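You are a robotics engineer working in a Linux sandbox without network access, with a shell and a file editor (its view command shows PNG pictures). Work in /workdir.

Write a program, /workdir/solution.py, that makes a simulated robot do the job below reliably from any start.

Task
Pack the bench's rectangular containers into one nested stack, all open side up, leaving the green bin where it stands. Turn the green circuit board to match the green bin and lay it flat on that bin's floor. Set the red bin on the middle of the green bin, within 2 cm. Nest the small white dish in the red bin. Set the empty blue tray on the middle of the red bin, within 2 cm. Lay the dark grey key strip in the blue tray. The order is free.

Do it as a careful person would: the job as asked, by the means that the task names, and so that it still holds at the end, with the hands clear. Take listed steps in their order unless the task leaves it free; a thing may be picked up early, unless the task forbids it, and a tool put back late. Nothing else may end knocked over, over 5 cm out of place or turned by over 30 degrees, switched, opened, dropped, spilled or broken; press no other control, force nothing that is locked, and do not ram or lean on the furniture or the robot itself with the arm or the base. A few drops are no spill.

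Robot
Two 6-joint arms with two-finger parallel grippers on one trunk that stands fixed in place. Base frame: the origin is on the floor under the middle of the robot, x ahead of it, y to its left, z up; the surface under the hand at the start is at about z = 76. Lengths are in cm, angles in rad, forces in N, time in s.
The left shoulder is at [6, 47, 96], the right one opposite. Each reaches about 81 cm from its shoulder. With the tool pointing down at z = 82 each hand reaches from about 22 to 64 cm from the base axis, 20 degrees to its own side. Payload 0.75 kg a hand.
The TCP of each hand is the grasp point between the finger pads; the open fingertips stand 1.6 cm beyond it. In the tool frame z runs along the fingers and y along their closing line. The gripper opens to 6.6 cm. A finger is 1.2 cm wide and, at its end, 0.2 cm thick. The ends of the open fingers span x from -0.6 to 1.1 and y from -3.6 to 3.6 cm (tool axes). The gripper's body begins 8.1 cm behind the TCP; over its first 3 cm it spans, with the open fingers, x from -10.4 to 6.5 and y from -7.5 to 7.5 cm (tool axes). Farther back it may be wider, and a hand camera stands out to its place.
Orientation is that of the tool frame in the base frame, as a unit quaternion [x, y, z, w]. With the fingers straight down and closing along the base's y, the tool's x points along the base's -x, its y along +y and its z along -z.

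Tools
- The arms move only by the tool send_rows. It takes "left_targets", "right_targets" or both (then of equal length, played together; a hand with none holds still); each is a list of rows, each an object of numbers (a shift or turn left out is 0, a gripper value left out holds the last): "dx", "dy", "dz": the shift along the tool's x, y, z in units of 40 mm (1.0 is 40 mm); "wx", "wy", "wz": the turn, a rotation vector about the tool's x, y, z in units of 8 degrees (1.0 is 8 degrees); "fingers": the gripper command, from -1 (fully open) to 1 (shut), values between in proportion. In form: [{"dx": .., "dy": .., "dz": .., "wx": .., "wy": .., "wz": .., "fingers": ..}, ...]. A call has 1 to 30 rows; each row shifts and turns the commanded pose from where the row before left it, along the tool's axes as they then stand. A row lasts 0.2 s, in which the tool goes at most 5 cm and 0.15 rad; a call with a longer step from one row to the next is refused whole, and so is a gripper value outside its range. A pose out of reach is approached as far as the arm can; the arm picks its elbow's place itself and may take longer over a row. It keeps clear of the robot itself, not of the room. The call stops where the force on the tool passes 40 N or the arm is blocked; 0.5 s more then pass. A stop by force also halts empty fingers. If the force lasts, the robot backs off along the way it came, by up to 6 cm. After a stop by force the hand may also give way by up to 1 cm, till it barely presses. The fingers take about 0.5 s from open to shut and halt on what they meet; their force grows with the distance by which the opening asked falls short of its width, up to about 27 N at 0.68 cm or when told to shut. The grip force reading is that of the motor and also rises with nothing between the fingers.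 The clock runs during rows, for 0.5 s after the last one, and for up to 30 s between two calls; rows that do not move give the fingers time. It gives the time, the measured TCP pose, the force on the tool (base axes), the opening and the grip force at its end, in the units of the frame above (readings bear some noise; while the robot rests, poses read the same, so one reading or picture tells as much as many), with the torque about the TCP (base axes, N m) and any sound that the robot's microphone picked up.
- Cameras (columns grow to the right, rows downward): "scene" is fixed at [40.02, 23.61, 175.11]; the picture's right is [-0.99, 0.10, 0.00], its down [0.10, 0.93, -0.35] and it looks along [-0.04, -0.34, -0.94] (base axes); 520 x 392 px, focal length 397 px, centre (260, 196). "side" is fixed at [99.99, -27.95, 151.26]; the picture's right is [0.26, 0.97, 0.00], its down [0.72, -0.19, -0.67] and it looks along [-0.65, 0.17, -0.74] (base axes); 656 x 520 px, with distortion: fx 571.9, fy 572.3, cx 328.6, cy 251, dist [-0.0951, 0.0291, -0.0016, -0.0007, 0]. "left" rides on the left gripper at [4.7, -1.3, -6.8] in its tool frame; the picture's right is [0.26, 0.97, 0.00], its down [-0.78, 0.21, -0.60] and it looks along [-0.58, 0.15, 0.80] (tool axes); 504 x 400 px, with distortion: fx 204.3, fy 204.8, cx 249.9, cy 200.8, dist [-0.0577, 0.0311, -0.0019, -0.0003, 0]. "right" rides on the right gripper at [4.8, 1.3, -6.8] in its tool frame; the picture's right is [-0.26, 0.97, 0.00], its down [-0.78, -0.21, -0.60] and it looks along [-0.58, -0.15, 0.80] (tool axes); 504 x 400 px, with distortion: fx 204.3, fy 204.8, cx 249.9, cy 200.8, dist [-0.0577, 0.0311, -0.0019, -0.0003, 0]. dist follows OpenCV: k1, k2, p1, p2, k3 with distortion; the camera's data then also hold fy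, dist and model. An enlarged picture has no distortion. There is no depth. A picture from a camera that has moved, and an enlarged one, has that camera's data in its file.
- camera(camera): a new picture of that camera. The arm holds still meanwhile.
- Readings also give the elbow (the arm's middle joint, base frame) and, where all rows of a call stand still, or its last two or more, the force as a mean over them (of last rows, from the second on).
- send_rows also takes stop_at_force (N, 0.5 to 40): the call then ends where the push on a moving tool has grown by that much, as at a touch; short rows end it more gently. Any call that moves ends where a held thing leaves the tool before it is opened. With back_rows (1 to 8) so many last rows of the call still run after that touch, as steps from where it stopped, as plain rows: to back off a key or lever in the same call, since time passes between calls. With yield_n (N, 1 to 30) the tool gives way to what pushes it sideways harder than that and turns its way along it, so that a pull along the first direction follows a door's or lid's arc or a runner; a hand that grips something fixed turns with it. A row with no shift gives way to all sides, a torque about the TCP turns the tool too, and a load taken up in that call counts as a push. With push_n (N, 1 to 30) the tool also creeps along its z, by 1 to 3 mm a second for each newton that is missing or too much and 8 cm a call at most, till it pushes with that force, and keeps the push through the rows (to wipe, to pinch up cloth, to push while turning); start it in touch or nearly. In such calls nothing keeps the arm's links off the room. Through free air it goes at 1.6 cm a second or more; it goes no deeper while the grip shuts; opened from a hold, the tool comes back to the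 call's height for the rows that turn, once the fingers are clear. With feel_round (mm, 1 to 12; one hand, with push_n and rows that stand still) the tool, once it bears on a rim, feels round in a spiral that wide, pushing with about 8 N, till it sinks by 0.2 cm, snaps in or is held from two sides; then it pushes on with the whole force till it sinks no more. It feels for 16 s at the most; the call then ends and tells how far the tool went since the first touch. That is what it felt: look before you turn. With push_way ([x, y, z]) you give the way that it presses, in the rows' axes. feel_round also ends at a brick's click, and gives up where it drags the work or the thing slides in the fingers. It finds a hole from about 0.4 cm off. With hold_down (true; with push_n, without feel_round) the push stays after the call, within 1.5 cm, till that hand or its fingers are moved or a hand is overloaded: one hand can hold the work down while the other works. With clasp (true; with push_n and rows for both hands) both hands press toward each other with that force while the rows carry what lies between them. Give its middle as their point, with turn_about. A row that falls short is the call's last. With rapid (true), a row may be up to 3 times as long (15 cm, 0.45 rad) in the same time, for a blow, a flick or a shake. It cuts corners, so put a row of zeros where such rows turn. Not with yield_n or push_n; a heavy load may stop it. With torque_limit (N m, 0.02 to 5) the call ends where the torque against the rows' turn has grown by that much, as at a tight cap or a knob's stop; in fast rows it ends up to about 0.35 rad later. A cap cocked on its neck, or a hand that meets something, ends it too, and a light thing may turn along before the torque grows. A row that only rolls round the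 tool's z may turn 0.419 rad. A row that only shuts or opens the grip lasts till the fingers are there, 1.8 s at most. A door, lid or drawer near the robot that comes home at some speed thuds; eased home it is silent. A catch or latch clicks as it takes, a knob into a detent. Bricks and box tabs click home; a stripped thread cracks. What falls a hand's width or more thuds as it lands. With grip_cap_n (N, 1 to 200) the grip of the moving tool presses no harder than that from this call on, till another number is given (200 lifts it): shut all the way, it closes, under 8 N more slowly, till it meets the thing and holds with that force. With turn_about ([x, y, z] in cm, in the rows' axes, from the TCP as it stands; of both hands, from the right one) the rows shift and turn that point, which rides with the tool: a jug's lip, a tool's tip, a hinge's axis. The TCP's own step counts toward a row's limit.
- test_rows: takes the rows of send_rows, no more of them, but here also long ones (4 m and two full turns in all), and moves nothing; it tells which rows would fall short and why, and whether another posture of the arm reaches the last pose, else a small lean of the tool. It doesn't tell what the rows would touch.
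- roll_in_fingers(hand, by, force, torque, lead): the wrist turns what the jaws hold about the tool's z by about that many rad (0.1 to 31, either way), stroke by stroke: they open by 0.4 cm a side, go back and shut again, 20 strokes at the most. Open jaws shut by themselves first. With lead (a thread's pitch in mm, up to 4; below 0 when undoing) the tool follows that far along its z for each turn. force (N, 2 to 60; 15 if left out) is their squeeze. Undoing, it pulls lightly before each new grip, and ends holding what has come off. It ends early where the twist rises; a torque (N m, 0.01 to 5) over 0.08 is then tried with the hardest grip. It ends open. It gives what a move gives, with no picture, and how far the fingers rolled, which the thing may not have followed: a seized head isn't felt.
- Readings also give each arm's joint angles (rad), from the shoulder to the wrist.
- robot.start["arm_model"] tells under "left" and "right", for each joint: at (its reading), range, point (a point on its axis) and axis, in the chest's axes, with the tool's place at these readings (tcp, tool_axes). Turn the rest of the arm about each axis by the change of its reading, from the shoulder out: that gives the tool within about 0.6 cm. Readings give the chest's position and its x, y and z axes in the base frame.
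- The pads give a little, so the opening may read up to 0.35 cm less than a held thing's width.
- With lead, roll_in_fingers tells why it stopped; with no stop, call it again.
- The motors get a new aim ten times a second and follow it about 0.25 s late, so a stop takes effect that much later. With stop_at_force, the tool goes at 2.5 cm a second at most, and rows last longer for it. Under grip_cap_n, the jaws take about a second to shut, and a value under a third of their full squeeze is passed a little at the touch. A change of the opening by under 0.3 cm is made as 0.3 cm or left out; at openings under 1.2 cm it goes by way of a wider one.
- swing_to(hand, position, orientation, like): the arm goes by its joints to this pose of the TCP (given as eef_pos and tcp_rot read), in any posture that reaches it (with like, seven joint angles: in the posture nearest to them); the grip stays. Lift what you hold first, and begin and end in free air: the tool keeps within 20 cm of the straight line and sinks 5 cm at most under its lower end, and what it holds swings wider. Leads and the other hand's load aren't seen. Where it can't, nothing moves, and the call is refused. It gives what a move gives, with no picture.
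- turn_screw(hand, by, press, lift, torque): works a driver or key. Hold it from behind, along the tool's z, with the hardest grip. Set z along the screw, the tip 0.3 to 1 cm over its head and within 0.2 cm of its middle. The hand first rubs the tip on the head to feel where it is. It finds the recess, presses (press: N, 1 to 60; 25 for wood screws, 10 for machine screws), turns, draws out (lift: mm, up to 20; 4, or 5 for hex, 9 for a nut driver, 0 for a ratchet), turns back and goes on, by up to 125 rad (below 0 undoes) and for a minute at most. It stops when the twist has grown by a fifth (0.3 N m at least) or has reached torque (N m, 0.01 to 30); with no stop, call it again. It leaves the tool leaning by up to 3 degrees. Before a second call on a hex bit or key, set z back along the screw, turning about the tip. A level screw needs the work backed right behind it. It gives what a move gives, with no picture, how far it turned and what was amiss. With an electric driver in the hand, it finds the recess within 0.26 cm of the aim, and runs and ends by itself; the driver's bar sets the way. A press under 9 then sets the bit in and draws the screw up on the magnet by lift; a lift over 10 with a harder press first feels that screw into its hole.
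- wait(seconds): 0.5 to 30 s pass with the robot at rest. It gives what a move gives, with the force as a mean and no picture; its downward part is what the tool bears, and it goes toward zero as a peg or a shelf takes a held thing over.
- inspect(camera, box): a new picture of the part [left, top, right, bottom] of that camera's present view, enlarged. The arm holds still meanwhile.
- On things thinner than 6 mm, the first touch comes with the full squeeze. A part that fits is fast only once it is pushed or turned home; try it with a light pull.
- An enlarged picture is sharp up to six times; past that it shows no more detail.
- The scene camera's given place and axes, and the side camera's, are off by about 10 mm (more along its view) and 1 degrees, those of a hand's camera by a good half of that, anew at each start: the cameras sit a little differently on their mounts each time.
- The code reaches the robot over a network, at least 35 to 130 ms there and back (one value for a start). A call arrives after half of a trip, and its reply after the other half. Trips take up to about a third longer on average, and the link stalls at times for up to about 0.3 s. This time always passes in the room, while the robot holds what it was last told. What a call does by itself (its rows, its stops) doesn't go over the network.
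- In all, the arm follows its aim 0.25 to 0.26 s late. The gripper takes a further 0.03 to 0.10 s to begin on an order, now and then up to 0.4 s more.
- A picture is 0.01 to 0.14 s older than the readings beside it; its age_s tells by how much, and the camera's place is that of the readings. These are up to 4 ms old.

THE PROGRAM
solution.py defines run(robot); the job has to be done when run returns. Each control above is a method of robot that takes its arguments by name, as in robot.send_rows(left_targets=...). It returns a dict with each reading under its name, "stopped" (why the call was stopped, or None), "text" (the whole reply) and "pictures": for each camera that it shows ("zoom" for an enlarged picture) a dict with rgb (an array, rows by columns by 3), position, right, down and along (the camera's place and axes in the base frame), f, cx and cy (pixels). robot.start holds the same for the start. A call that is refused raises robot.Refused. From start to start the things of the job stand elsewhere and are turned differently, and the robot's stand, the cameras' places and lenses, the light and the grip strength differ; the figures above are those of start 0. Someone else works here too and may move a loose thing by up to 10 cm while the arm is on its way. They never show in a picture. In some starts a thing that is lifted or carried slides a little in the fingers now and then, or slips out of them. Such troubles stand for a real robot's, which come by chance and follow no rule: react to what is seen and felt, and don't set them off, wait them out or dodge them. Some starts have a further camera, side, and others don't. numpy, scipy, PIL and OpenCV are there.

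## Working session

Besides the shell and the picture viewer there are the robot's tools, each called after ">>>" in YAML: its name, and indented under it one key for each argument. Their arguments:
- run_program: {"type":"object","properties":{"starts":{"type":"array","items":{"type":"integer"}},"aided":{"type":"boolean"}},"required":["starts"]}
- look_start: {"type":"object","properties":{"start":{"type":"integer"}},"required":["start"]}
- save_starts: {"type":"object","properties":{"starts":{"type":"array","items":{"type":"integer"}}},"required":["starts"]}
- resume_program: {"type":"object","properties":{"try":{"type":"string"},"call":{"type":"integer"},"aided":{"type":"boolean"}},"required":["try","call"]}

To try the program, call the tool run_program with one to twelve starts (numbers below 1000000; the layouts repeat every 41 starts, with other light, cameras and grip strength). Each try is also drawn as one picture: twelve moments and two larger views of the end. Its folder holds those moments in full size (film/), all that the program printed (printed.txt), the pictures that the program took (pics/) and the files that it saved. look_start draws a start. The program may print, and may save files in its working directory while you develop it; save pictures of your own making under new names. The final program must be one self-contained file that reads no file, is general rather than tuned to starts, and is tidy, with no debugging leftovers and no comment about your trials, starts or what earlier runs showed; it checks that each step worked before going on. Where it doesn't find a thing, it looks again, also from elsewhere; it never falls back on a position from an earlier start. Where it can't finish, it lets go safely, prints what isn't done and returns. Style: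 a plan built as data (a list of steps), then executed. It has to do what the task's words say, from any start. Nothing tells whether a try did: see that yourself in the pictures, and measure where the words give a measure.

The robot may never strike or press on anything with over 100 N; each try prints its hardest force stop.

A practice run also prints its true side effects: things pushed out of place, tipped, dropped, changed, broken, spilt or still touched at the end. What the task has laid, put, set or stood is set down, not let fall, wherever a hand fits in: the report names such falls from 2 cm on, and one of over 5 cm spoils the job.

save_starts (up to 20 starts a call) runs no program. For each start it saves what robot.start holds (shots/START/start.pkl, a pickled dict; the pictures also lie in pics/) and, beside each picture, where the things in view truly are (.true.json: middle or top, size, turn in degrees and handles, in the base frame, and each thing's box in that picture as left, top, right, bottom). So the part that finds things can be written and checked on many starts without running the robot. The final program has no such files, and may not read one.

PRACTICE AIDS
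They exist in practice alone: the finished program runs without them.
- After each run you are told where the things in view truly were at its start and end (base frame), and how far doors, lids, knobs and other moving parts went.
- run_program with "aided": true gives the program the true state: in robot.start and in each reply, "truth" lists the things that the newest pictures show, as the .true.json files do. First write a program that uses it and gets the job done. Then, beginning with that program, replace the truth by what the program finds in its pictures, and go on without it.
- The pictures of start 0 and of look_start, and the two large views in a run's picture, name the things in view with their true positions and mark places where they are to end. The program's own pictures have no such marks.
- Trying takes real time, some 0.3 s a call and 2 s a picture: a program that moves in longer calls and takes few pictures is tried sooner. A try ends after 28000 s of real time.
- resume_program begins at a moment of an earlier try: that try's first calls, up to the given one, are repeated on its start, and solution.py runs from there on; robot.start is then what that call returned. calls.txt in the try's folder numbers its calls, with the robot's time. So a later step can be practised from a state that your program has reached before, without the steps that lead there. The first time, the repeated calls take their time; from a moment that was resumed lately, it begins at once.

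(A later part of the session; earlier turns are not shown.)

```bash
cd /workdir/dev; cat parts/50_arm.py parts/60_planner.py
```

```text
# ---------------------------------------------------------------- moving an arm


class Trouble(Exception):
    """Something did not go as planned; the step is looked at afresh."""


def eased(count):
    """count fractions up to 1 that start and end gently."""
    t = np.arange(1, count + 1) / count
    return t - 0.6 * np.sin(2 * np.pi * t) / (2 * np.pi)


def between(A, B, pace):
    """Poses on the straight way from A to B, about pace cm (or pace / 30 rad) apart."""
    d = offset(B, A)
    count = int(np.ceil(max(np.linalg.norm(d[:3]), 30 * np.linalg.norm(d[3:]), 0.1) / pace))
    return np.array([nudge(A, d * t) for t in eased(count)])


class Arm:
    """Brings the true tool to poses, allowing for the arm's estimated errors and for its joints' friction."""

    def __init__(self, robot, world, side):
        self.robot, self.world, self.side = robot, world, side
        self.aim = self.sent = tool_reading(robot.start, side)
        self.wanted = world.q[side].copy()
        self.bias, self.way = np.zeros(6), np.zeros(6)

    def lag(self, q):
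        """How far the joints' aims have to lie beyond q, given the way in which each last turned."""
        lever = np.linalg.norm((skeleton(self.side, q)[1] - SHOULDER[self.side])[:2])
        friction = np.array([2.2, 0.4 * lever, 4.5, 2, 3, 2])
        return self.bias + (np.array([0, 12.5 - 0.5 * lever, 0, 0, 0, 0]) + self.way * friction) / 1000

    def aims_for(self, q):
        """The commanded poses, a row apart, that bring the joints to q."""
        self.way, self.wanted = np.clip(self.way + (q - self.wanted) / 0.0015, -1, 1), q
        start, self.aim = self.aim, forward(self.side, q + self.lag(q))
        d = offset(self.aim, start)
        count = int(np.ceil(max(np.linalg.norm(d[:3]) / 4.8, np.linalg.norm(d[3:]) / 0.145, 1e-6)))
        return [nudge(start, d * (i + 1) / count) for i in range(count)]

    def send(self, aims, opening=None):
        for first in range(0, len(aims), 30):
            poses, rows = [self.sent] + aims[first:first + 30], []
            for A, B in zip(poses, poses[1:]):
                d = offset(inverse(A) @ B, np.eye(4))
                rows.append(dict(zip(("dx", "dy", "dz", "wx", "wy", "wz"), np.r_[d[:3] / 4, d[3:] / (8 * DEG)].tolist())))
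            if opening is not None:
                rows[0]["fingers"] = float(np.clip(1 - 2 * opening / FULL_OPENING, -1, 1))
            try:
                reply = self.robot.send_rows(**{self.side + "_targets": rows})
            except self.robot.Refused as refusal:
                self.halt(self.sent, f"its move was refused ({refusal})")
            self.sent = poses[-1]
            self.world.moved_arm(self.side, joint_reading(reply, self.side))
            self.world.opening[self.side] = reply[self.side + "_width"]
            if reply["stopped"]:
                self.halt(tool_reading(reply, self.side), reply["stopped"].split(";")[0])

    def halt(self, commanded, why):
        self.aim = self.sent = commanded
        self.wanted, self.way = self.world.q[self.side].copy(), np.zeros(6)
        raise Trouble(f"the {self.side} arm did not finish its move: {why}")

    def run(self, path, opening=None, free=True):
        """Follows a path of joint readings; in free air, what is left over is learnt for the next move."""
        self.send([aim for q in path for aim in self.aims_for(q)] + [self.aim], opening)
        if free:
            self.learn()

    def learn(self):
        miss = np.clip(self.wanted - self.world.q[self.side], -0.04, 0.04)
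        self.bias += miss
        self.wanted = self.wanted - miss

    def line(self, goal, pace=1.5, **options):
        here = self.world.tool(self.side, q=self.wanted)
        self.run(self.world.joints_to_reach(self.side, between(here, goal, pace)), **options)

    def miss(self, goal):
        return goal[:3, 3] - self.world.tool(self.side)[:3, 3]

    def settle(self, goal, across=0.17):
        """Corrects until the tool stands within across of goal, sideways."""
        for _ in range(3):
            if np.linalg.norm(self.miss(goal)[:2]) < across:
                break
            self.line(shifted(goal, min(-self.miss(goal)[2] - 0.1, 0.5) * UP))

    def touch_down(self, goal, depths):
        """Goes to these depths under goal in turn until the hand is held up, and then stops pressing."""
        for depth in depths:
            self.line(shifted(goal, -depth * UP), 0.5, free=False)
            print("   down", depth, self.miss(shifted(goal, -depth * UP)))
            if self.miss(goal)[2] - depth < -0.25:
                self.wanted, self.way = self.world.q[self.side].copy(), np.zeros(6)
                self.run([self.wanted], free=False)
                return True
        return False

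    def fingers(self, opening):
        self.send([self.aim] * 3, opening)
        return self.world.opening[self.side]


# ---------------------------------------------------------------- choosing grips, places and ways

REACH = 58.5
DETOUR = 6.0
JOINT_LOW = np.array([-2.9, -1.7, 0.6, -1.9, 0.25, -2.85])
JOINT_HIGH = np.array([2.9, 1.12, 2.6, 1.9, 2.08, 2.85])
PAD = np.array([0.37, 0.0, TIP])
BODY = np.r_[grid([-2.5, 0, 2], np.arange(-7.5, 7.6), [-7.4]), grid(np.arange(-10.4, -2), [-2.5, 0, 2.5], [-8.1]),
             grid([3.5, 5, 6.5], np.arange(-3, 3.1), [-6.3])]


def finger_points(opening):
    return np.concatenate([finger_corners(sign, opening, np.arange(0, 7.3, 0.6)) for sign in (-1, 1)])


def pointing(point, heading, lean):
    """The tool with the middle of its fingertips at point. The fingers lean toward heading and close across it."""
    R = turn(2, heading) @ turn(1, np.pi - lean)
    return frame(R, np.asarray(point) - R @ PAD)


class Grip:
    """A tool pose in a thing's frame, the width that it closes on, and how much less it is liked than the best."""

    def __init__(self, kind, point, heading, lean, width, spare, cost):
        self.kind, self.width, self.cost = kind, width, cost + (lean / 0.5) ** 2
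        self.tool = pointing(np.array(point) + 0.4 * abs(np.sin(lean)) * UP, heading, lean)
        self.opening, self.release = min(width + spare, FULL_OPENING), np.clip(width + 0.8, 1.3, FULL_OPENING)


def grips_on(shape):
    """Containers are pinched by a wall, the strip across its width, the board by its connector, a tab or its edges."""
    length, width, height = shape.size
    if shape.wall:
        z, far = max(height - 2.8, shape.floor + 0.25), 0.02 * (length - width) ** 2
        spots = [((along * length, s * (width / 2 - 0.1), z), 0, shape.wall, 0.3 * abs(along * length))
                 for s in (-1, 1) for along in (0, -0.15, 0.15)]
        spots += [((s * (length / 2 - 0.1), along * width, z), np.pi / 2, shape.wall, far + 0.3 * abs(along * width))
                  for s in (-1, 1) for along in (0, -0.22, 0.22)]
    elif isinstance(shape, Strip):
        spots = [((along, 0, 0.15), 0, width, 0.5 * abs(along)) for along in (0, -1.15, 1.15)]
    else:
        spots = [((5.08, -0.7, shape.face + 0.03), np.pi / 2, 0.6, 0), ((-6.2, 1.9, 0.1), 0, 2.1, 2.5),
                 ((6.5, 1.9, 0.1), 0, 2.1, 2.5), ((0, 0, 0.1), 0, width, 3.5)]
    return [Grip((i, flip), point, heading + flip * np.pi, lean, thickness, spare, cost + extra)
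            for i, (point, heading, thickness, cost) in enumerate(spots) for flip in (0, 1)
            for lean in np.arange(-40, 41, 8) * DEG for spare, extra in ((2.0, 0), (1.2, 0.5))]


GRIPS = {name: grips_on(shape) for name, shape in SHAPES.items()}


def distance_to(shape, pose, points, solid=False):
    """From points to a container's walls, or to a solid thing."""
    local = apply(inverse(pose), points)
    corner = np.abs(local[..., :2]) - (shape.size[:2] / 2 - 0.8)
    aside = np.linalg.norm(np.maximum(corner, 0), axis=-1) + np.minimum(corner.max(-1), 0) - 0.8
    if shape.wall and not solid:
        aside = np.abs(aside + shape.wall / 2) - shape.wall / 2
    return np.hypot(np.maximum(aside, 0), np.maximum(local[..., 2] - shape.size[2], 0))


def carried(poses, points):
    """The points as they lie at each of the poses."""
    return points @ np.swapaxes(poses[:, :3, :3], 1, 2) + poses[:, None, :3, 3]


def footprint(shape, margin):
    return grid(*(np.linspace(-a / 2 - margin, a / 2 + margin, int(a / 1.2) + 2) for a in shape.size[:2]), [0])


class Ground:
    """A map of the bench from the scene picture: the pale mat, the green mat, and other people's things on them."""
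    CORNER, CELL, CELLS = np.array([15.0, -75.0]), 0.5, np.array([150, 260])

    def __init__(self, world, view):
        points = grid(*(c + self.CELL * np.arange(n) for c, n in zip(self.CORNER, self.CELLS)), [BENCH])
        uv = view.pixels(points).reshape(*self.CELLS, 2)
        rgb, shown = view.colours(uv), view.shows(uv)
        ours = np.zeros(len(points), bool)
        for name in world.anchor:
            M, eye = world.pose(name), view.pose[:3, 3]
            for height in np.linspace(0, M[2, 3] + SHAPES[name].size[2] - BENCH, 5):
                above = points + (eye - points) * height / (eye[2] - BENCH)
                ours |= distance_to(SHAPES[name], M, above * [1, 1, 0] + M[2, 3] * UP, solid=True) < 1
        ours = ours.reshape(self.CELLS)
        brightness = rgb.max(2)
        green = (MAT(rgb) > 0.5) & shown & ~ours
        light = (brightness > 0.65 * np.percentile(brightness[pale(rgb) > 0.5], 85)) & shown & ~green & ~ours
        self.light, self.green = (cv2.medianBlur(a.astype(np.uint8), 5) > 0 for a in (light, green))
        plain = cv2.morphologyEx((self.light | self.green | ours).astype(np.uint8), cv2.MORPH_CLOSE, np.ones((3, 3)))
        bench = cv2.fillConvexPoly(np.zeros_like(plain), cv2.convexHull(cv2.findNonZero(plain)), 1)
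        self.clutter = (cv2.erode(bench, np.ones((5, 5))) > plain) & shown

    def at(self, layer, points):
        i, j = np.moveaxis(np.clip((points[..., :2] - self.CORNER) / self.CELL + 0.5, 0, self.CELLS - 1).astype(int), -1, 0)
        return layer[i, j]


class Move:
    """One arm's pick and placing: at the step's place of this index or, on the way there, at spot."""

    def __init__(self, cost=np.inf, side=None, grip=None, index=None, spot=None):
        self.cost, self.side, self.grip, self.index, self.spot = cost, side, grip, index, spot


class Planner:
    def __init__(self, world):
        self.world, self.ground = world, None
        self.failures = Counter()

    def clearance(self, poses, points, ignore=(), solid=False):
        """For each pose, the least distance from the points that ride on it to the known things."""
        X, least = carried(poses, points), np.full(len(poses), 9.0)
        for name in self.world.anchor:
            if name not in ignore and not self.world.holder[name]:
                M, shape = self.world.pose(name), SHAPES[name]
                near = np.linalg.norm(poses[:, :2, 3] - M[:2, 3], axis=1) < shape.size[0] / 2 + 21
                if near.any():
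                    least[near] = np.minimum(least[near], distance_to(shape, M, X[near], solid).min(1))
        return least

    def strain(self, side, tools, slack):
        """A cost for standing near the end of the arm's reach or of a joint's range; infinite beyond."""
        q = self.world.joints_to_reach(side, tools)
        room = np.minimum(q - JOINT_LOW, JOINT_HIGH - q)
        cost = 4 * ramp(room[:, 2], 0.45, 0) ** 2 + ramp(room, 0.2, 0).sum(1) + 0.06 * q[:, 5] ** 2
        return np.where(room.min(1) > -0.06 * slack, cost, np.inf)

    def standing_cost(self, side, name, held, poses, opening, slack=False):
        """The cost of having the hand on the thing (held: the tool in its frame) at each of these poses."""
        tools, shape, fingers = poses @ held, SHAPES[name], finger_points(opening)
        raised = tools.copy()
        raised[:, 2, 3] += 5
        cost = np.maximum(self.strain(side, tools, slack), self.strain(side, raised, slack))
        ok = np.isfinite(cost)
        if ok.any():
            tools = tools[ok]
            hand = carried(tools, np.r_[BODY, fingers])
            body = np.minimum(self.clearance(tools, BODY), hand[:, :len(BODY), 2].min(1) - BENCH - 1)
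            body = np.minimum(body, distance_to(shape, np.eye(4), apply(held, BODY)).min())
            load = self.world.load_of(name)
            room = np.minimum(self.clearance(tools, fingers, [name] + load), body - 0.5)
            for other in load:
                room = np.minimum(room, 0.3 + distance_to(SHAPES[other], self.world.within(other, name),
                                                          apply(held, fingers)).min())
            cluttered = self.ground.at(self.ground.clutter, hand) * ramp(hand[..., 2] - BENCH, 9, 3) ** 2
            cost[ok] += np.where(room > (0.05 if slack else 0.2), 5 * ramp(room, 1.4, 0) ** 2 + 4 * cluttered.max(1), np.inf)
        return cost

    def costs(self, side, name, sources, targets):
        """By grip: the cost of taking the thing at each source and of leaving it at each target."""
        take = np.array([g.cost + self.failures[side, name, g.kind] ** 2 / 2
                         + self.standing_cost(side, name, g.tool, sources, g.opening) for g in GRIPS[name]])
        leave = np.array([self.standing_cost(side, name, g.tool, targets, g.release) if np.isfinite(c).any()
                          else np.full(len(targets), np.inf) for g, c in zip(GRIPS[name], take)])
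        return take, leave

    def best_move(self, side, name, targets, dislike):
        source = self.world.pose(name)
        take, leave = self.costs(side, name, source[None], targets)
        swing = np.abs(wrap(yaw_of(targets) - yaw_of(source)))
        total = take + leave + dislike + 0.3 * swing
        for _ in range(25):
            g, t = np.unravel_index(total.argmin(), total.shape)
            if not np.isfinite(total[g, t]):
                break
            if self.carry(side, name, GRIPS[name][g].tool, source, targets[t]) is not None:
                return Move(total[g, t], side, GRIPS[name][g], t)
            total[g, np.abs(swing - swing[t]) < 0.1] = np.inf
        return Move()

    def choose(self, name, targets, dislike):
        """The next move: straight to a target, or else to a free spot from which the right arm can go on."""
        best = min((self.best_move(side, name, targets, dislike) for side in SHOULDER), key=lambda move: move.cost)
        spots, cramped = self.free_spots(name) if best.cost > DETOUR + 2 else ([], [])
        if len(spots):
            take, leave = self.costs("right", name, spots, targets)
            onward = DETOUR + cramped + (take + (leave + dislike).min(1, keepdims=True)).min(0)
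            good = np.argsort(onward)[:600]
            for side in SHOULDER:
                move = self.best_move(side, name, spots[good], onward[good])
                if move.cost < best.cost:
                    best = Move(move.cost, side, move.grip, spot=spots[good[move.index]])
        return best

    def onward(self, side, name, opening, targets, dislike):
        """For a thing as it now sits in the hand: the index of the best target, and the path to hover above it."""
        source, held = self.world.pose(name), self.world.within(side, name)
        swing = np.abs(wrap(yaw_of(targets) - yaw_of(source)))
        total = self.standing_cost(side, name, held, targets, opening, slack=True) + dislike + 0.3 * swing
        for index in np.argsort(total)[:min(np.isfinite(total).sum(), 40)]:
            path = self.carry(side, name, held, source, targets[index], slack=True)
            if path is not None:
                return index, path
        raise Trouble(f"there is no way to carry the {name} on")

    def refuges(self, name, source):
        """Where a held thing can be set down again, and a cost for each: where it came from, or on a free spot."""
        spots, cost = self.free_spots(name)
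        taken = self.clearance(source[None], footprint(SHAPES[name], -0.2))[0] < 0.1
        return np.r_[source[None], spots], np.r_[np.inf if taken else 0, 2 + cost]

    def free_spots(self, name):
        """Poses on plain, free bench where a thing can wait for the next hand, and a cost for each."""
        shape, places = SHAPES[name], grid(np.arange(24, 56, 1.5), np.arange(-24, 18, 1.5), [BENCH])
        yaws = np.arange(0, shape.period, 15 * DEG)
        poses = np.tile(np.eye(4), (len(places) * len(yaws), 1, 1))
        poses[:, :3, :3], poses[:, :3, 3] = turn(2, np.tile(yaws, len(places))), np.repeat(places, len(yaws), 0)
        foot = footprint(shape, 0.5)
        light, green = (self.ground.at(layer, carried(poses, foot)).mean(1) for layer in (self.ground.light, self.ground.green))
        poses[:, 2, 3] -= 0.5 * (light < 0.05)
        keep = light + green > 0.96
        room = self.clearance(poses[keep], foot, [name] + self.world.load_of(name), solid=True)
        cost = 2 * ramp(room, 3, 1) + 4 * (np.minimum(light, green)[keep] > 0.03) + 30 * (1 - light - green)[keep]
        return poses[keep][room > 1], cost[room > 1]

    def carry(self, side, name, held, start, end, slack=False, pace=1.6):
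        """Joint path that lifts the held thing (held: the tool in its frame) from start, as little as clears what
        is in the way, and brings it to hover above end; None if the arm cannot follow."""
        rim = SHAPES[name].outline[0] * [1, 1, 0]
        points = np.r_[rim, 0.5 * rim, apply(held, np.r_[BODY, finger_points(0.5)[::3]])]
        riding = [name] + self.world.load_of(name)
        short = wrap(yaw_of(end) - yaw_of(start))
        for swing in (short, short - np.sign(short) * 2 * np.pi):
            count = int(np.ceil(max(np.linalg.norm((end - start)[:2, 3]), 20 * abs(swing), 1) / pace))
            spin = np.r_[0, 0, 0, 0, 0, swing]
            rest = offset(end, nudge(start, spin))
            across = np.array([nudge(nudge(start, spin * t), rest * t) for t in np.r_[0, eased(count)]])
            for height in max(start[2, 3], end[2, 3] + 2.5) + np.arange(16):
                across[:, 2, 3] = height
                if self.clearance(across, points, riding, solid=True).min() > 2.0:
                    break
            tools = np.r_[between(start, across[0], pace), across[1:]] @ held
            reached = np.array([self.within_reach(side, tool) for tool in tools])
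            path = self.world.joints_to_reach(side, reached)
            if (np.abs(reached - tools)[[0, -1]].max() < 1.0 + slack and np.abs(np.diff(path, axis=0)).max() < 0.5
                    and np.minimum(path - JOINT_LOW, JOINT_HIGH - path).min() > -0.1 - 0.05 * slack
                    and self.clearance(reached[-count:] @ inverse(held), points, riding, solid=True).min() > 1.2 - 0.4 * slack):
                return path
        return None

    def within_reach(self, side, tool):
        """The tool pose, drawn level toward the shoulder as far as is needed to reach it."""
        wrist = tool[:3, 3] - HAND * tool[:3, 2] - SHOULDER[side]
        out, most = np.linalg.norm(wrist[:2]), np.sqrt(REACH ** 2 - wrist[2] ** 2)
        return shifted(tool, np.r_[wrist[:2], 0] * min(most / out - 1, 0))

    def travel(self, side, goal):
        """Joint path for the empty hand: up, over everything, and down to goal."""
        here, points = self.world.tool(side), np.r_[BODY, finger_points(FULL_OPENING)]
        for height in np.arange(BENCH + 11, BENCH + 30, 2):
            a, b = (self.within_reach(side, shifted(M, max(height - M[2, 3], 0) * UP)) for M in (here, goal))
            qa, qb = self.world.joints_to_reach(side, np.array([a, b]))
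            count = int(np.ceil(max(np.abs(qb - qa).max() / 0.085, np.linalg.norm((b - a)[:3, 3]) / 2.8, 1)))
            over = qa + eased(count)[:, None] * (qb - qa)
            tools = np.array([self.world.tool(side, q=q) for q in over])
            if self.clearance(tools, points, solid=True).min() > 3 and carried(tools, points)[..., 2].min() > BENCH + 9:
                break
        up, down = (self.world.joints_to_reach(side, between(A, B, 2.2)) for A, B in ((here, a), (b, goal)))
        return np.r_[up, over, down]

    def vantage(self, side, point, distance, spin):
        """A tool pose from which the hand's camera sees point above its fingers."""
        heading = np.arctan2(*(point - SHOULDER[side])[1::-1])
        for lean in np.arange(0, 46, 5) * DEG:
            tool = pointing(point, heading, lean) @ frame(turn(2, spin), [-2, 0, -distance])
            if np.linalg.norm(tool[:3, 3] - HAND * tool[:3, 2] - SHOULDER[side]) < REACH - 2:
                break
        return self.within_reach(side, tool)
```

```bash
cd /workdir/dev; cat parts/70_job.py; cat sol_dev.py spy.py
```

```text
# ---------------------------------------------------------------- the plan


class Step:
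    """Brings thing into onto or onto its rim, once the things named in after are in place.

    twists (degrees) and shifts (cm along and across) are the turns and offsets from its middle that may be aimed at,
    the first the best; off (cm) and askew (degrees) are how far the result may be out.
    """

    def __init__(self, thing, where, onto, twists, shifts=((0,), (0,)), after=(), off=1.4, askew=90):
        self.thing, self.where, self.onto, self.after, self.off, self.askew = thing, where, onto, after, off, askew
        self.height = SHAPES[onto].floor if where == "in" else SHAPES[onto].size[2]
        choices = grid(*shifts, twists, [0, 180])
        self.places = np.array([flat([x, y, self.height], (twist + half) * DEG) for x, y, twist, half in choices])
        self.dislike = 0.2 * np.hypot(choices[:, 0], choices[:, 1]) + 0.03 * np.abs(np.abs(choices[:, 2]) - abs(twists[0]))
        if where == "in":
            room = distance_to(SHAPES[onto], np.eye(4), carried(self.places, SHAPES[thing].outline[0])).min(1)
            self.dislike += np.where(room > 0.5, 5 * ramp(room, 1.4, 0) ** 2, np.inf)

    def __str__(self):
        return f"the {self.thing} {self.where} the {self.onto}"


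# The bins are of one size and the tray is barely smaller, so each rests on the rim below it, turned a little so
# that its corners bear on that rim. A step that is out of reach waits until a later one has brought it nearer.
PLAN = [
    Step("circuit board", "in", "green bin", (0, -3, 3), ((0, -0.4, 0.4, -0.7, 0.7), (0, -1, 1, -1.6, 1.6)), off=3, askew=10),
    Step("white dish", "in", "red bin", (0, -15, 15, 90), ((0, -1.5, 1.5, -3, 3), (0, -0.6, 0.6, -1.2, 1.2)), off=6),
    Step("key strip", "in", "blue tray", (0, -12, 12, -24, 24), ((0,), (0, -1.2, 1.2)), off=4.5),
    Step("red bin", "on", "green bin", (9, -9), after=("circuit board",)),
    Step("blue tray", "on", "red bin", (17, -17), after=("red bin", "white dish")),
]

# ---------------------------------------------------------------- carrying it out

PARK = {"left": pointing([30, 40, 104], -0.35, 0), "right": pointing([28, -58, 106], -0.35, 0)}
WORK_AREA = np.array([47.0, -8.0, BENCH]), (27, 50)
LOOKOUTS = grid([38, 54], [-40, -20, 0, 20], [BENCH])
EMPTY = 0.08  # shut fingers that read less than this hold nothing
MOST_MOVES = 20


class Job:
    def __init__(self, robot):
        self.robot, self.world = robot, World(robot.start)
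        self.planner = Planner(self.world)
        self.arms = {side: Arm(robot, self.world, side) for side in SHOULDER}
        self.overview, self.calibrated, self.sweeps = None, set(), Counter()

    # -- looking

    def picture(self, camera):
        return self.world.open_view(camera, self.robot.camera(camera=camera)["pictures"][camera])

    def close_up(self, point, radius):
        """An enlarged scene picture that shows radius around point."""
        view = self.overview
        half = np.minimum(view.f[0] * radius / view.depth(point) / view.size.min(), 0.5) * view.size
        middle = np.clip(view.pixels(point), half, view.size - half)
        box = np.r_[middle - half, middle + half].round().astype(int).tolist()
        return self.world.open_view("scene", self.robot.inspect(camera="scene", box=box)["pictures"]["zoom"])

    def hover(self, side, point, spin=0.0):
        """Brings a hand's camera over a point of the bench, the other hand being out of the way."""
        self.park(OTHER[side])
        self.arms[side].run(self.planner.travel(side, self.planner.vantage(side, point, 24, spin)), FULL_OPENING)

    def find(self, name):
        """Searches the scene picture and checks its best finds in enlarged ones, then searches where the thing was lost."""
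        world, size = self.world, SHAPES[name].size[0]
        finds = world.seek(self.overview, name, world.resting_places(name, *WORK_AREA))
        leads = []
        for point in [find.match.pose[:3, 3] for find in finds]:
            if all(np.linalg.norm((point - lead)[:2]) > 3 for lead, _ in leads):
                leads.append((point, 3))
        leads = leads[:3] + [(world.lost_at[name], 8)] if name in world.lost_at else leads[:3]
        return any(world.relocate(self.close_up(point, size / 2 + span + 2), name, point, (span, span)) for point, span in leads)

    def sweep(self, name):
        """Searches the bench with the hands' cameras, beginning where the thing was lost."""
        world, first = self.world, self.world.lost_at.get(name, WORK_AREA[0])
        self.sweeps[name] += 1
        for point in [first] + sorted(LOOKOUTS, key=lambda point: np.linalg.norm(point - first)):
            side = "left" if point[1] > -5 else "right"
            self.calibrate(side)
            self.hover(side, point, 0.8 * (self.sweeps[name] - 1))
            view = self.picture(side)
            world.take_in(view)
            if world.relocate(view, name, point, (15, 15)):
                return

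    def survey(self):
        """With both hands out of the way, checks where everything is, and searches for what is not there."""
        world = self.world
        for side in SHOULDER:
            self.park(side)
        self.overview = self.picture("scene")
        seen = world.take_in(self.overview)
        for name in sorted((name for name in seen if not seen[name]), key=lambda name: -world.pose(name)[2, 3]):
            if not world.is_covered(name):
                near = self.close_up(world.pose(name)[:3, 3], SHAPES[name].size[0] / 2 + 5)
                if not world.take_in(near, [name]).get(name):
                    world.forget(name)
        for name in [name for name in SHAPES if name not in world.anchor and not self.find(name)]:
            if self.sweeps[name] < 2:
                self.sweep(name)
        self.overview.pose = world.camera(self.overview)
        self.planner.ground = Ground(world, self.overview)

    def calibrate(self, side):
        """Learns an arm's errors from its camera's pictures of the nearest things. The errors are large,
        so the pictures are gone through twice, the second time starting from what the first gave."""
        if side in self.calibrated:
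            return
        world, pictures = self.world, []
        points = [world.pose(name)[:3, 3] for name in world.anchor if SHAPES[name].size[0] > 14]
        for point, spin in zip(sorted(points, key=lambda point: np.linalg.norm(point - SHOULDER[side])), (0.0, 0.7)):
            self.hover(side, point, spin)
            pictures.append(self.robot.camera(camera=side)["pictures"][side])
        x, P = world.x.copy(), world.P.copy()
        for _ in range(2):
            x[world.slot[side]] = world.x[world.slot[side]]
            world.x, world.P = x.copy(), P.copy()
            for picture in pictures:
                world.take_in(world.open_view(side, picture))
        self.calibrated.add(side)

    def look(self, side, name, expected):
        """Looks with the hand's camera at a thing that is about to be picked; it has to be where it is expected."""
        if not self.world.take_in(self.picture(side), [name]).get(name):
            self.world.forget(name)
            raise Trouble(f"the {name} is not seen where it was")
        if not agree(self.world.pose(name), expected, 1.8, 12):
            raise Trouble(f"the {name} lies elsewhere than planned for")

    def check_load(self, side, name, onto=None):
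        """Looks with two cameras at a held thing, which may have slid, and at what it is to go on, which may have
        been moved. False if the held thing should show and does not."""
        world = self.world
        for thing in world.held_by(side):
            world.loosen(thing, spread(0.3, 0.3, 4, 4))
        verdicts = [world.take_in(self.picture(side), [name, onto]).get(name),
                    world.take_in(self.close_up(world.pose(name)[:3, 3], 16 if onto else 12), [name, onto]).get(name)]
        print("   held", offset(world.within(name, side), inverse(self.grip.tool)), world.opening[side], verdicts)
        return True in verdicts or False not in verdicts

    # -- handling

    def park(self, side):
        if np.linalg.norm(self.arms[side].miss(PARK[side])) > 6:
            self.arms[side].run(self.planner.travel(side, PARK[side]), FULL_OPENING)

    def pick(self, side, name, grip):
        world, arm, source = self.world, self.arms[side], self.world.pose(name)
        clear = SHAPES[name].size[2] + 1.0 - apply(grip.tool, PAD)[2]
        self.grip = grip

        def over(height):
            return world.pose(name) @ flat(height * UP) @ grip.tool

        self.park(OTHER[side])
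        arm.run(self.planner.travel(side, self.planner.within_reach(side, over(clear + 5))), FULL_OPENING)
        self.look(side, name, source)
        arm.line(over(clear), opening=grip.opening)
        self.look(side, name, source)
        arm.settle(over(clear))
        arm.line(over(0), 0.7, free=False)
        print("   at", arm.miss(over(0)))
        if arm.miss(over(0))[2] < -0.25:
            arm.line(over(max(arm.miss(over(0))[2], -0.4)), free=False)
        width = arm.fingers(0)
        print("   gripped", width, arm.miss(over(0)))
        if width < EMPTY or abs(width - grip.width) > 0.45:
            raise Trouble(f"the fingers did not close on the {name}")
        for thing in [name] + world.load_of(name):
            world.put(thing, world.pose(thing), spread(0.1, 0.1, 1, 1), side)
        if not self.check_load(side, name):
            for thing in world.held_by(side):
                world.forget(thing)
            raise Trouble(f"the {name} is not seen in the fingers")

    def place(self, side, name, opening, places, dislike, onto=None):
        """Sets a held thing down at the best of the places, which are poses in the frame of onto or else of the base."""
        world, arm = self.world, self.arms[side]

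        def targets():
            return world.pose(onto) @ places if onto else places

        def over(height):
            return shifted(targets()[index] @ world.within(side, name), height * UP)

        def unchanged():
            self.check_load(side, name, onto)
            return agree(over(0), planned, 1.0, 7)

        for _ in range(4):
            index, path = self.planner.onward(side, name, opening, targets(), dislike)
            planned = over(0)
            arm.run(path)
            if unchanged():
                arm.settle(over(world.pose(name)[2, 3] - targets()[index][2, 3]), 0.25)
                arm.line(over(1.2), 1.0)
                if unchanged():
                    break
        else:
            raise Trouble(f"the {name} does not stay put in the fingers")
        arm.settle(over(1.2), 0.22)
        if not arm.touch_down(over(0), (0.2, 0.45, 0.7, 1.0, 1.4)):
            raise Trouble(f"nothing bears the {name} where it was to be set down")
        self.let_go(side, opening)
        world.take_in(self.picture(side))

    def let_go(self, side, opening):
        """Opens the fingers and draws the hand up, clear of what it held."""
        world, arm = self.world, self.arms[side]
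        for thing in world.held_by(side):
            world.put(thing, world.pose(thing), spread(0.4, 0.3, 2, 4))
        arm.fingers(max(opening, world.opening[side]))
        arm.line(self.planner.within_reach(side, shifted(world.tool(side), 8 * UP)), 1.2)
        arm.fingers(FULL_OPENING)

    def back_off(self, side, name, opening, source):
        """Ends with the hand empty and clear. What it still holds is set down first; what it has lost is forgotten."""
        world, arm = self.world, self.arms[side]

        def holds():
            return world.held_by(side) and world.opening[side] > EMPTY

        try:
            if holds():
                return self.place(side, name, opening, *self.planner.refuges(name, source))
        except Trouble as trouble:
            print(f"While setting the {name} aside: {trouble}.")
        try:
            if holds():
                arm.touch_down(world.tool(side), np.arange(0.5, world.pose(name)[2, 3] - BENCH + 2, 0.5))
        finally:
            for thing in world.held_by(side):
                world.forget(thing)
            self.let_go(side, opening)

    # -- the steps

    def is_done(self, step):
        if step.thing not in self.world.anchor or step.onto not in self.world.anchor:
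            return False
        at = self.world.within(step.thing, step.onto)
        return (np.hypot(*at[:2, 3]) < step.off and abs(at[2, 3] - step.height) < 0.7 and tilt_of(at) < 5 * DEG
                and abs(wrap(yaw_of(at), np.pi)) <= step.askew * DEG)

    def next_move(self, plan):
        """The first step that is ready and has a plain move, or else the one with the least awkward move."""
        world, choices = self.world, []
        open_steps = [step for step in plan if not self.is_done(step)]
        waiting = {step.thing for step in open_steps}
        for step in open_steps:
            if not waiting.intersection(step.after) and step.thing in world.anchor and step.onto in world.anchor:
                move = self.planner.choose(step.thing, world.pose(step.onto) @ step.places, step.dislike)
                if move.cost < 3 * DETOUR:
                    return step, move
                choices.append((step, move))
        return min(choices, key=lambda choice: choice[1].cost, default=(None, Move()))

    def carry_out(self, step, move):
        side, grip, source = move.side, move.grip, self.world.pose(step.thing)
        print("plan", step, round(move.cost, 1), side, move.spot is not None and move.spot[:3, 3], grip.kind, grip.tool[:3, 2])
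        destination = (step.places, step.dislike, step.onto) if move.spot is None else (move.spot[None], np.zeros(1))
        try:
            self.pick(side, step.thing, grip)
            self.place(side, step.thing, grip.release, *destination)
        except Trouble as trouble:
            print(f"While putting {step}: {trouble}.")
            self.planner.failures[side, step.thing, grip.kind] += 1
            self.back_off(side, step.thing, grip.release, source)

    def advance(self, plan):
        """Looks at the bench and makes the next move; False if there is none to make."""
        self.survey()
        step, move = self.next_move(plan)
        while move.grip and move.side not in self.calibrated:
            self.calibrate(move.side)
            step, move = self.next_move(plan)
        if move.grip:
            self.carry_out(step, move)
        return move.grip is not None

    def do(self, plan):
        idle = 0
        for _ in range(MOST_MOVES):
            try:
                idle = 0 if self.advance(plan) else idle + 1
            except Trouble as trouble:
                print(f"Between two steps: {trouble}.")
            if idle > 1 or (idle and all(self.is_done(step) for step in plan)):
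                return
        self.survey()


def run(robot):
    job = Job(robot)
    try:
        job.do(PLAN)
    except Trouble as trouble:
        print(f"Giving up: {trouble}.")
    for step in PLAN:
        print("Done:" if job.is_done(step) else "NOT done:", step)
import sys; sys.path.insert(0,'/workdir/dev')
from spy import *
import traceback
install()
def run(robot):
    robot=Spy(robot); out=sys.stdout; sys.stdout=open('debug.txt','w',buffering=1)
    try: prog.run(robot)
    except Exception: traceback.print_exc(file=sys.stdout)
    finally:
        sys.stdout=out; save(robot)
        L=open('debug.txt').read().splitlines()
        print('; '.join(l[:110] for l in L if l.startswith(('While','NOT','Trace','Note')) or 'STOP' in l)[:700] or 'clean')
"""Development wrapper: logs what the program sees and does."""
from dbg import *
import prog, os, time
def short(n): return n.split()[0][:5]
STATE={}
class Spy:
    def __init__(s,robot): s._r=robot; s.start=robot.start; s.Refused=robot.Refused; s.n=0; s.log=[('start',{},robot.start)]; s.truth=true_poses(robot.start.get('truth',[])); STATE['robot']=s
    def __getattr__(s,k):
        f=getattr(s._r,k)
        def call(**kw):
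            r=f(**kw); s.n+=1; s.log.append((k,kw,r)); s.last=r
            if r.get('stopped'): print(f'[{s.n}] STOP',r['stopped'])
            if r.get('truth'): s.truth.update(true_poses(r['truth']))
            return r
        return call
def note(view,t): view.__dict__.setdefault('notes',[]).append(t)
def flush(view):
    n=STATE['robot'].n
    print(f'[{n}] {view.camera}:',' | '.join(view.__dict__.pop('notes',[])))
    cv2.imwrite(f'v{n:03d}_{view.camera}.jpg',view.im if hasattr(view,'im') else canvas(view))
def install():
    W=prog.World; ti,wm,sk,rl,sf=W.take_in,W.match,W.seek,W.relocate,W.see_fingers
    def match(w,view,name):
        prior=w.pose(name); m=wm(w,view,name); d=offset(m.pose,prior)
        note(view,f"{short(name)} v{m.visible:.1f} s{m.support:.2f} m{m.surprise:.0f} d{np.linalg.norm(d[:3]):.2f}")
        if not hasattr(view,'im'): view.im=canvas(view)
        draw_match(view.im,view,SHAPES[name],m); return m
    def seek(w,view,name,regions):
        t=time.process_time(); F=sk(w,view,name,regions)
        note(view,f"<{short(name)} {len(regions)}r {time.process_time()-t:.0f}s "+', '.join(f"M{f.merit:.2f} s{f.match.support:.2f} v{f.match.visible:.1f} @{f.match.pose[0,3]:.1f},{f.match.pose[1,3]:.1f},{f.match.pose[2,3]:.1f} t{tilt_of(f.match.pose)/DEG:.0f}" for f in F[:2])+'>')
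        if not hasattr(view,'im'): view.im=canvas(view)
        if F: draw(view.im,view,SHAPES[name],F[0].match.pose,(0,120,255))
        if not STATE.get('in'): flush(view)
        return F
    def relocate(w,view,name,*a):
        outer=STATE.get('in'); STATE['in']=True; old=w.pose(name) if name in w.anchor else None
        r=rl(w,view,name,*a); STATE['in']=outer
        if r: note(view,f'RELOCATED {short(name)}'+(f' by {offset(w.pose(name),old)}' if old is not None else ''))
        if not outer: flush(view)
        return r
    def see_fingers(w,view):
        r=sf(w,view)
        if not r: note(view,'NOFINGERS')
        return r
    def take_in(w,view,*a,**k):
        STATE['in']=True; r=ti(w,view,*a,**k); STATE['in']=False; flush(view); return r
    W.match,W.take_in,W.seek,W.relocate,W.see_fingers=match,take_in,seek,relocate,see_fingers
def save(spy):
    pickle.dump(spy.log,open('log.pkl','wb'))
```

```bash
cd /workdir; cut -c1-260 runs/012_start9/debug.txt | head -70
```

```text
[3] scene: 
[3] scene: <green 1r 1s M1.30 s0.65 v1.0 @51.7,-24.9,74.7 t0, M1.16 s0.64 v1.0 @51.7,-24.8,75.0 t1>
[4] scene: <green 1r 0s M1.12 s0.50 v1.0 @51.8,-24.9,74.7 t0, M0.60 s0.11 v1.0 @51.7,-23.1,75.4 t0> | <green 7r 2s M1.03 s0.52 v1.0 @51.8,-25.1,74.4 t1, M0.82 s0.39 v1.0 @52.6,-26.7,73.8 t20> | RELOCATED green
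[4] scene: <red 2r 1s M1.36 s0.68 v1.0 @51.0,-39.4,75.9 t0, M1.14 s0.68 v1.0 @51.0,-39.4,75.9 t0>
[5] scene: <red 1r 0s M1.20 s0.55 v1.0 @51.0,-39.1,76.6 t1, M0.65 s0.13 v0.9 @51.1,-35.9,76.3 t0> | RELOCATED red
[5] scene: <blue 3r 2s M1.34 s0.64 v1.0 @51.2,-11.9,76.0 t0, M1.07 s0.64 v1.0 @51.2,-11.9,75.9 t0>
[6] scene: <blue 2r 0s M1.29 s0.57 v1.0 @51.2,-12.1,75.8 t0, M0.60 s0.14 v1.0 @53.7,-12.1,76.0 t0> | RELOCATED blue
[6] scene: <white 7r 1s M1.20 s0.38 v1.0 @34.7,-36.5,76.0 t0, M1.04 s0.33 v1.0 @33.7,-35.2,76.0 t0>
[7] scene: <white 1r 0s M1.68 s0.78 v1.0 @34.7,-36.4,76.1 t1, M0.87 s0.16 v1.0 @35.0,-35.9,76.0 t0> | RELOCATED white
[7] scene: <key 8r 2s M1.58 s0.85 v1.0 @36.2,-24.0,76.0 t0, M1.40 s0.85 v1.0 @36.2,-24.0,76.0 t0>
[8] scene: <key 2r 0s M1.47 s0.83 v1.0 @36.2,-24.0,76.1 t0, M0.90 s0.40 v1.0 @34.5,-22.0,76.0 t0> | RELOCATED key
[8] scene: <circu 8r 7s M1.26 s0.36 v1.0 @57.1,12.9,75.5 t0, M0.96 s0.29 v1.0 @56.7,12.9,75.6 t0>
[9] scene: <circu 1r 0s M1.78 s0.80 v1.0 @57.0,12.9,75.6 t0, M0.92 s0.26 v1.0 @56.6,12.9,75.5 t0> | RELOCATED circu
[13] left: blue v0.9 s0.36 m1 d1.15 | circu v1.0 s0.56 m36 d1.58
[13] left: blue v1.0 s0.49 m45 d2.44 | green v0.8 s0.19 m13 d1.44 | red v0.6 s0.26 m6 d0.94 | key v0.6 s0.68 m5 d0.80
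[13] left: blue v0.9 s0.35 m0 d0.88 | circu v1.0 s0.56 m42 d1.87 | green v0.1 s0.00 m0 d0.00
[13] left: blue v1.0 s0.45 m46 d2.38 | green v0.8 s0.17 m8 d1.10 | red v0.6 s0.28 m6 d1.07 | key v0.5 s0.40 m3 d0.39
plan the circuit board in the green bin 10.2 left [36.  -7.5 76. ] (1, 0) [ 0.28  0.   -0.96]
[15] left: circu v0.9 s0.09 m1 d0.38 | <circu 1r 1s M1.01 s0.38 v1.0 @57.6,15.0,76.1 t1, M0.66 s0.09 v1.0 @60.5,16.4,75.3 t0> | <circu 7r 4s M1.29 s0.69 v1.0 @57.3,15.1,76.3 t1, M1.21 s0.68 v1.0 @57.3,15.1,76.3 t1> | RELOCATED circu by [ 0.27  2.18  0.75 -0.02
While putting the circuit board in the green bin: the circuit board lies elsewhere than planned for.
[20] scene: green v1.0 s0.61 m0 d0.07 | red v1.0 s0.64 m0 d0.05 | blue v1.0 s0.61 m0 d0.03 | white v1.0 s0.39 m0 d0.02 | circu v1.0 s0.20 m30 d1.73 | key v1.0 s0.85 m0 d0.01
[21] scene: circu v1.0 s0.74 m43 d2.06 | <circu 1r 1s M1.75 s0.80 v1.0 @56.9,12.9,75.5 t0, M0.94 s0.29 v1.0 @56.5,12.9,75.4 t0> | RELOCATED circu by [-0.29 -2.18 -0.76  0.02  0.   -0.02]
plan the circuit board in the green bin 10.7 left [36.  -7.5 76. ] (1, 0) [ 0.28  0.   -0.96]
[23] left: circu v1.0 s0.36 m45 d2.27 | <circu 1r 1s M1.28 s0.67 v1.0 @57.3,15.1,76.3 t1, M0.65 s0.10 v1.0 @60.2,16.1,75.4 t0> | RELOCATED circu by [ 0.36  2.17  0.37 -0.01 -0.    0.02]
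While putting the circuit board in the green bin: the circuit board lies elsewhere than planned for.
[28] scene: green v1.0 s0.63 m0 d0.05 | red v1.0 s0.65 m0 d0.05 | blue v1.0 s0.63 m0 d0.02 | white v1.0 s0.40 m0 d0.02 | circu v1.0 s0.20 m31 d1.84 | key v1.0 s0.85 m0 d0.01
[29] scene: circu v1.0 s0.77 m44 d2.19 | <circu 1r 1s M1.74 s0.81 v1.0 @57.1,12.9,75.5 t0, M0.94 s0.30 v1.0 @56.6,12.8,75.5 t0> | RELOCATED circu by [-0.23 -2.25 -0.38  0.01  0.   -0.02]
plan the circuit board in the green bin 11.8 left [36.  -7.5 76. ] (3, 0) [ 0.41  0.   -0.91]
[31] left: circu v0.8 s0.74 m38 d2.21 | <circu 1r 1s M1.57 s0.74 v0.8 @57.3,15.0,75.9 t1, M0.84 s0.30 v0.8 @56.8,15.0,76.0 t1> | RELOCATED circu by [ 0.17  2.21  0.23 -0.01 -0.    0.01]
While putting the circuit board in the green bin: the circuit board lies elsewhere than planned for.
[36] scene: green v1.0 s0.63 m0 d0.04 | red v1.0 s0.64 m0 d0.04 | blue v1.0 s0.63 m0 d0.02 | white v1.0 s0.38 m0 d0.02 | circu v1.0 s0.26 m29 d1.94 | key v1.0 s0.85 m0 d0.01
[37] scene: circu v1.0 s0.78 m36 d2.16 | <circu 1r 1s M1.75 s0.81 v1.0 @57.1,12.8,75.6 t0, M0.95 s0.29 v1.0 @56.7,12.8,75.5 t0> | RELOCATED circu by [-0.12 -2.2  -0.2   0.01  0.   -0.02]
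plan the circuit board in the green bin 12.1 left [37.5 -4.5 76. ] (1, 1) [ 0.41 -0.   -0.91]
[40] left: circu v0.9 s0.74 m38 d2.45 | <circu 1r 1s M1.64 s0.76 v0.9 @57.2,15.3,75.7 t0, M0.89 s0.26 v1.0 @56.8,15.2,75.7 t0> | RELOCATED circu by [ 0.08  2.48  0.09 -0.    0.    0.02]
While putting the circuit board in the green bin: the circuit board lies elsewhere than planned for.
[46] scene: green v1.0 s0.64 m0 d0.04 | red v1.0 s0.64 m0 d0.03 | blue v1.0 s0.64 m0 d0.01 | white v1.0 s0.38 m0 d0.02 | circu v1.0 s0.30 m34 d2.30 | key v1.0 s0.85 m0 d0.01
[47] scene: circu v1.0 s0.79 m39 d2.44 | <circu 1r 1s M1.76 s0.81 v1.0 @57.1,12.8,75.6 t0, M0.93 s0.28 v1.0 @56.7,12.8,75.5 t0> | RELOCATED circu by [-0.05 -2.48 -0.09  0.   -0.   -0.02]
plan the circuit board in the green bin 12.2 left [36.  -7.5 76. ] (1, 0) [ 0.28  0.   -0.96]
[49] left: circu v1.0 s0.66 m32 d2.22 | <circu 1r 1s M1.38 s0.67 v1.0 @57.3,15.0,75.8 t1, M0.65 s0.09 v1.0 @60.0,16.2,75.3 t0> | RELOCATED circu by [ 0.11  2.27  0.14 -0.01  0.    0.01]
While putting the circuit board in the green bin: the circuit board lies elsewhere than planned for.
[54] scene: green v1.0 s0.65 m0 d0.03 | red v1.0 s0.64 m0 d0.03 | blue v1.0 s0.64 m0 d0.01 | white v1.0 s0.38 m0 d0.02 | circu v1.0 s0.31 m28 d2.09 | key v1.0 s0.85 m0 d0.01
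plan the circuit board in the green bin 12.1 left [36.  -7.5 76. ] (3, 0) [ 0.41  0.   -0.91]
[56] left: circu v0.9 s0.73 m0 d0.03 | blue v0.2 s0.05 m1 d0.22
[58] left: circu v0.9 s0.72 m5 d0.19
   at [ 0.1  -0.06 -0.15]
   gripped 5.83 [ 0.04 -0.02 -0.22]
[63] left: circu v0.9 s0.68 m0 d0.08
[64] scene: 
   held [-0.02  0.01  0.19  0.01  0.   -0.01] 5.83 [True, None]
[66] left: red v0.6 s0.48 m5 d0.84 | white v1.0 s0.65 m1 d0.21 | circu v0.9 s0.47 m1 d0.07 | <circu 5r 1s M1.16 s0.37 v0.9 @36.3,-7.4,79.4 t8, M0.86 s0.31 v0.9 @36.1,-6.5,79.5 t16> | green v0.4 s0.53 m2 d0.27 | blue v0.3 s0.49 m19 d0.94 | key v1.0 s0.55 m0 d0.
[67] scene: blue v0.4 s0.57 m0 d0.02 | green v0.2 s0.44 m0 d0.01 | key v0.2 s0.68 m0 d0.02
   held [-0.02  0.02  0.12 -0.03  0.01  0.02] 5.83 [True, None]
[69] left: red v0.6 s0.38 m0 d0.04 | white v1.0 s0.41 m0 d0.01 | circu v0.9 s0.50 m0 d0.05 | <circu 5r 1s M1.16 s0.41 v0.9 @35.9,-8.0,76.9 t4, M0.84 s0.30 v0.9 @35.9,-7.2,77.1 t14> | green v0.4 s0.54 m1 d0.06 | blue v0.2 s0.54 m0 d0.03 | key v1.0 s0.60 m0 d0.0
[70] scene: blue v0.4 s0.58 m0 d0.02 | green v0.1 s0.27 m0 d0.00 | key v0.2 s0.73 m0 d0.02
   held [ 0.01 -0.01  0.09  0.02  0.01 -0.  ] 5.83 [True, None]
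   down 0.2 [-0.23  0.2  -0.45]
[76] left: blue v0.7 s0.63 m3 d0.09 | red v0.6 s0.48 m1 d0.09 | white v1.0 s0.59 m0 d0.03 | circu v0.8 s0.50 m0 d0.14 | green v0.4 s0.47 m2 d0.06 | key v1.0 s0.81 m0 d0.02
[78] scene: green v1.0 s0.64 m0 d0.02 | red v1.0 s0.65 m0 d0.01 | blue v1.0 s0.65 m0 d0.00 | white v1.0 s0.40 m0 d0.01 | circu v1.0 s0.22 m0 d0.03 | key v1.0 s0.86 m0 d0.00
[79] scene: circu v1.0 s0.66 m1 d0.11 | blue v0.6 s0.54 m0 d0.01 | green v0.2 s0.44 m0 d0.01 | key v0.3 s0.78 m0 d0.01
[83] right: red v0.8 s0.65 m3 d2.73 | green v0.7 s0.22 m2 d0.41 | blue v0.1 s0.74 m1 d0.46
[83] right: blue v1.0 s0.65 m6 d1.00 | green v0.8 s0.52 m2 d0.12 | red v0.6 s0.49 m3 d0.18 | circu v1.0 s0.32 m0 d0.05 | white v0.9 s0.56 m2 d0.11 | key v1.0 s0.82 m0 d0.02
[83] right: red v0.8 s0.73 m0 d0.77 | green v0.7 s0.23 m1 d0.09 | blue v0.1 s0.70 m0 d0.28
[83] right: blue v1.0 s0.69 m3 d0.65 | green v0.8 s0.50 m3 d0.24 | red v0.6 s0.51 m1 d0.08 | circu v1.0 s0.32 m0 d0.09 | white v0.9 s0.59 m1 d0.07 | key v1.0 s0.80 m0 d0.03
plan the circuit board in the green bin 1.6 right False (0, 0) [ 0.    0.14 -0.99]
[85] right: blue v0.8 s0.55 m6 d0.26 | green v0.6 s0.34 m1 d0.06 | circu v1.0 s0.48 m1 d0.11 | <circu 5r 3s M1.46 s0.48 v1.0 @36.2,-7.6,76.2 t0, M0.88 s0.23 v1.0 @36.2,-7.2,75.9 t0> | white v0.4 s0.61 m0 d0.03 | red v0.2 s0.77 m0 d0.03 | key v1.0 s0.82 m0 d0.0
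[87] right: circu v0.9 s0.56 m0 d0.02 | blue v0.5 s0.49 m1 d0.04 | green v0.4 s0.49 m1 d0.04 | key v1.0 s0.84 m0 d0.01
   at [ 0.01 -0.13 -0.05]
   gripped 0.6 [-0.07 -0.12 -0.06]
[91] right: circu v0.7 s0.57 m0 d0.13 | key v1.0 s0.87 m0 d0.01
[92] scene: blue v0.4 s0.63 m0 d0.02 | circu v0.5 s0.67 m0 d0.04
```

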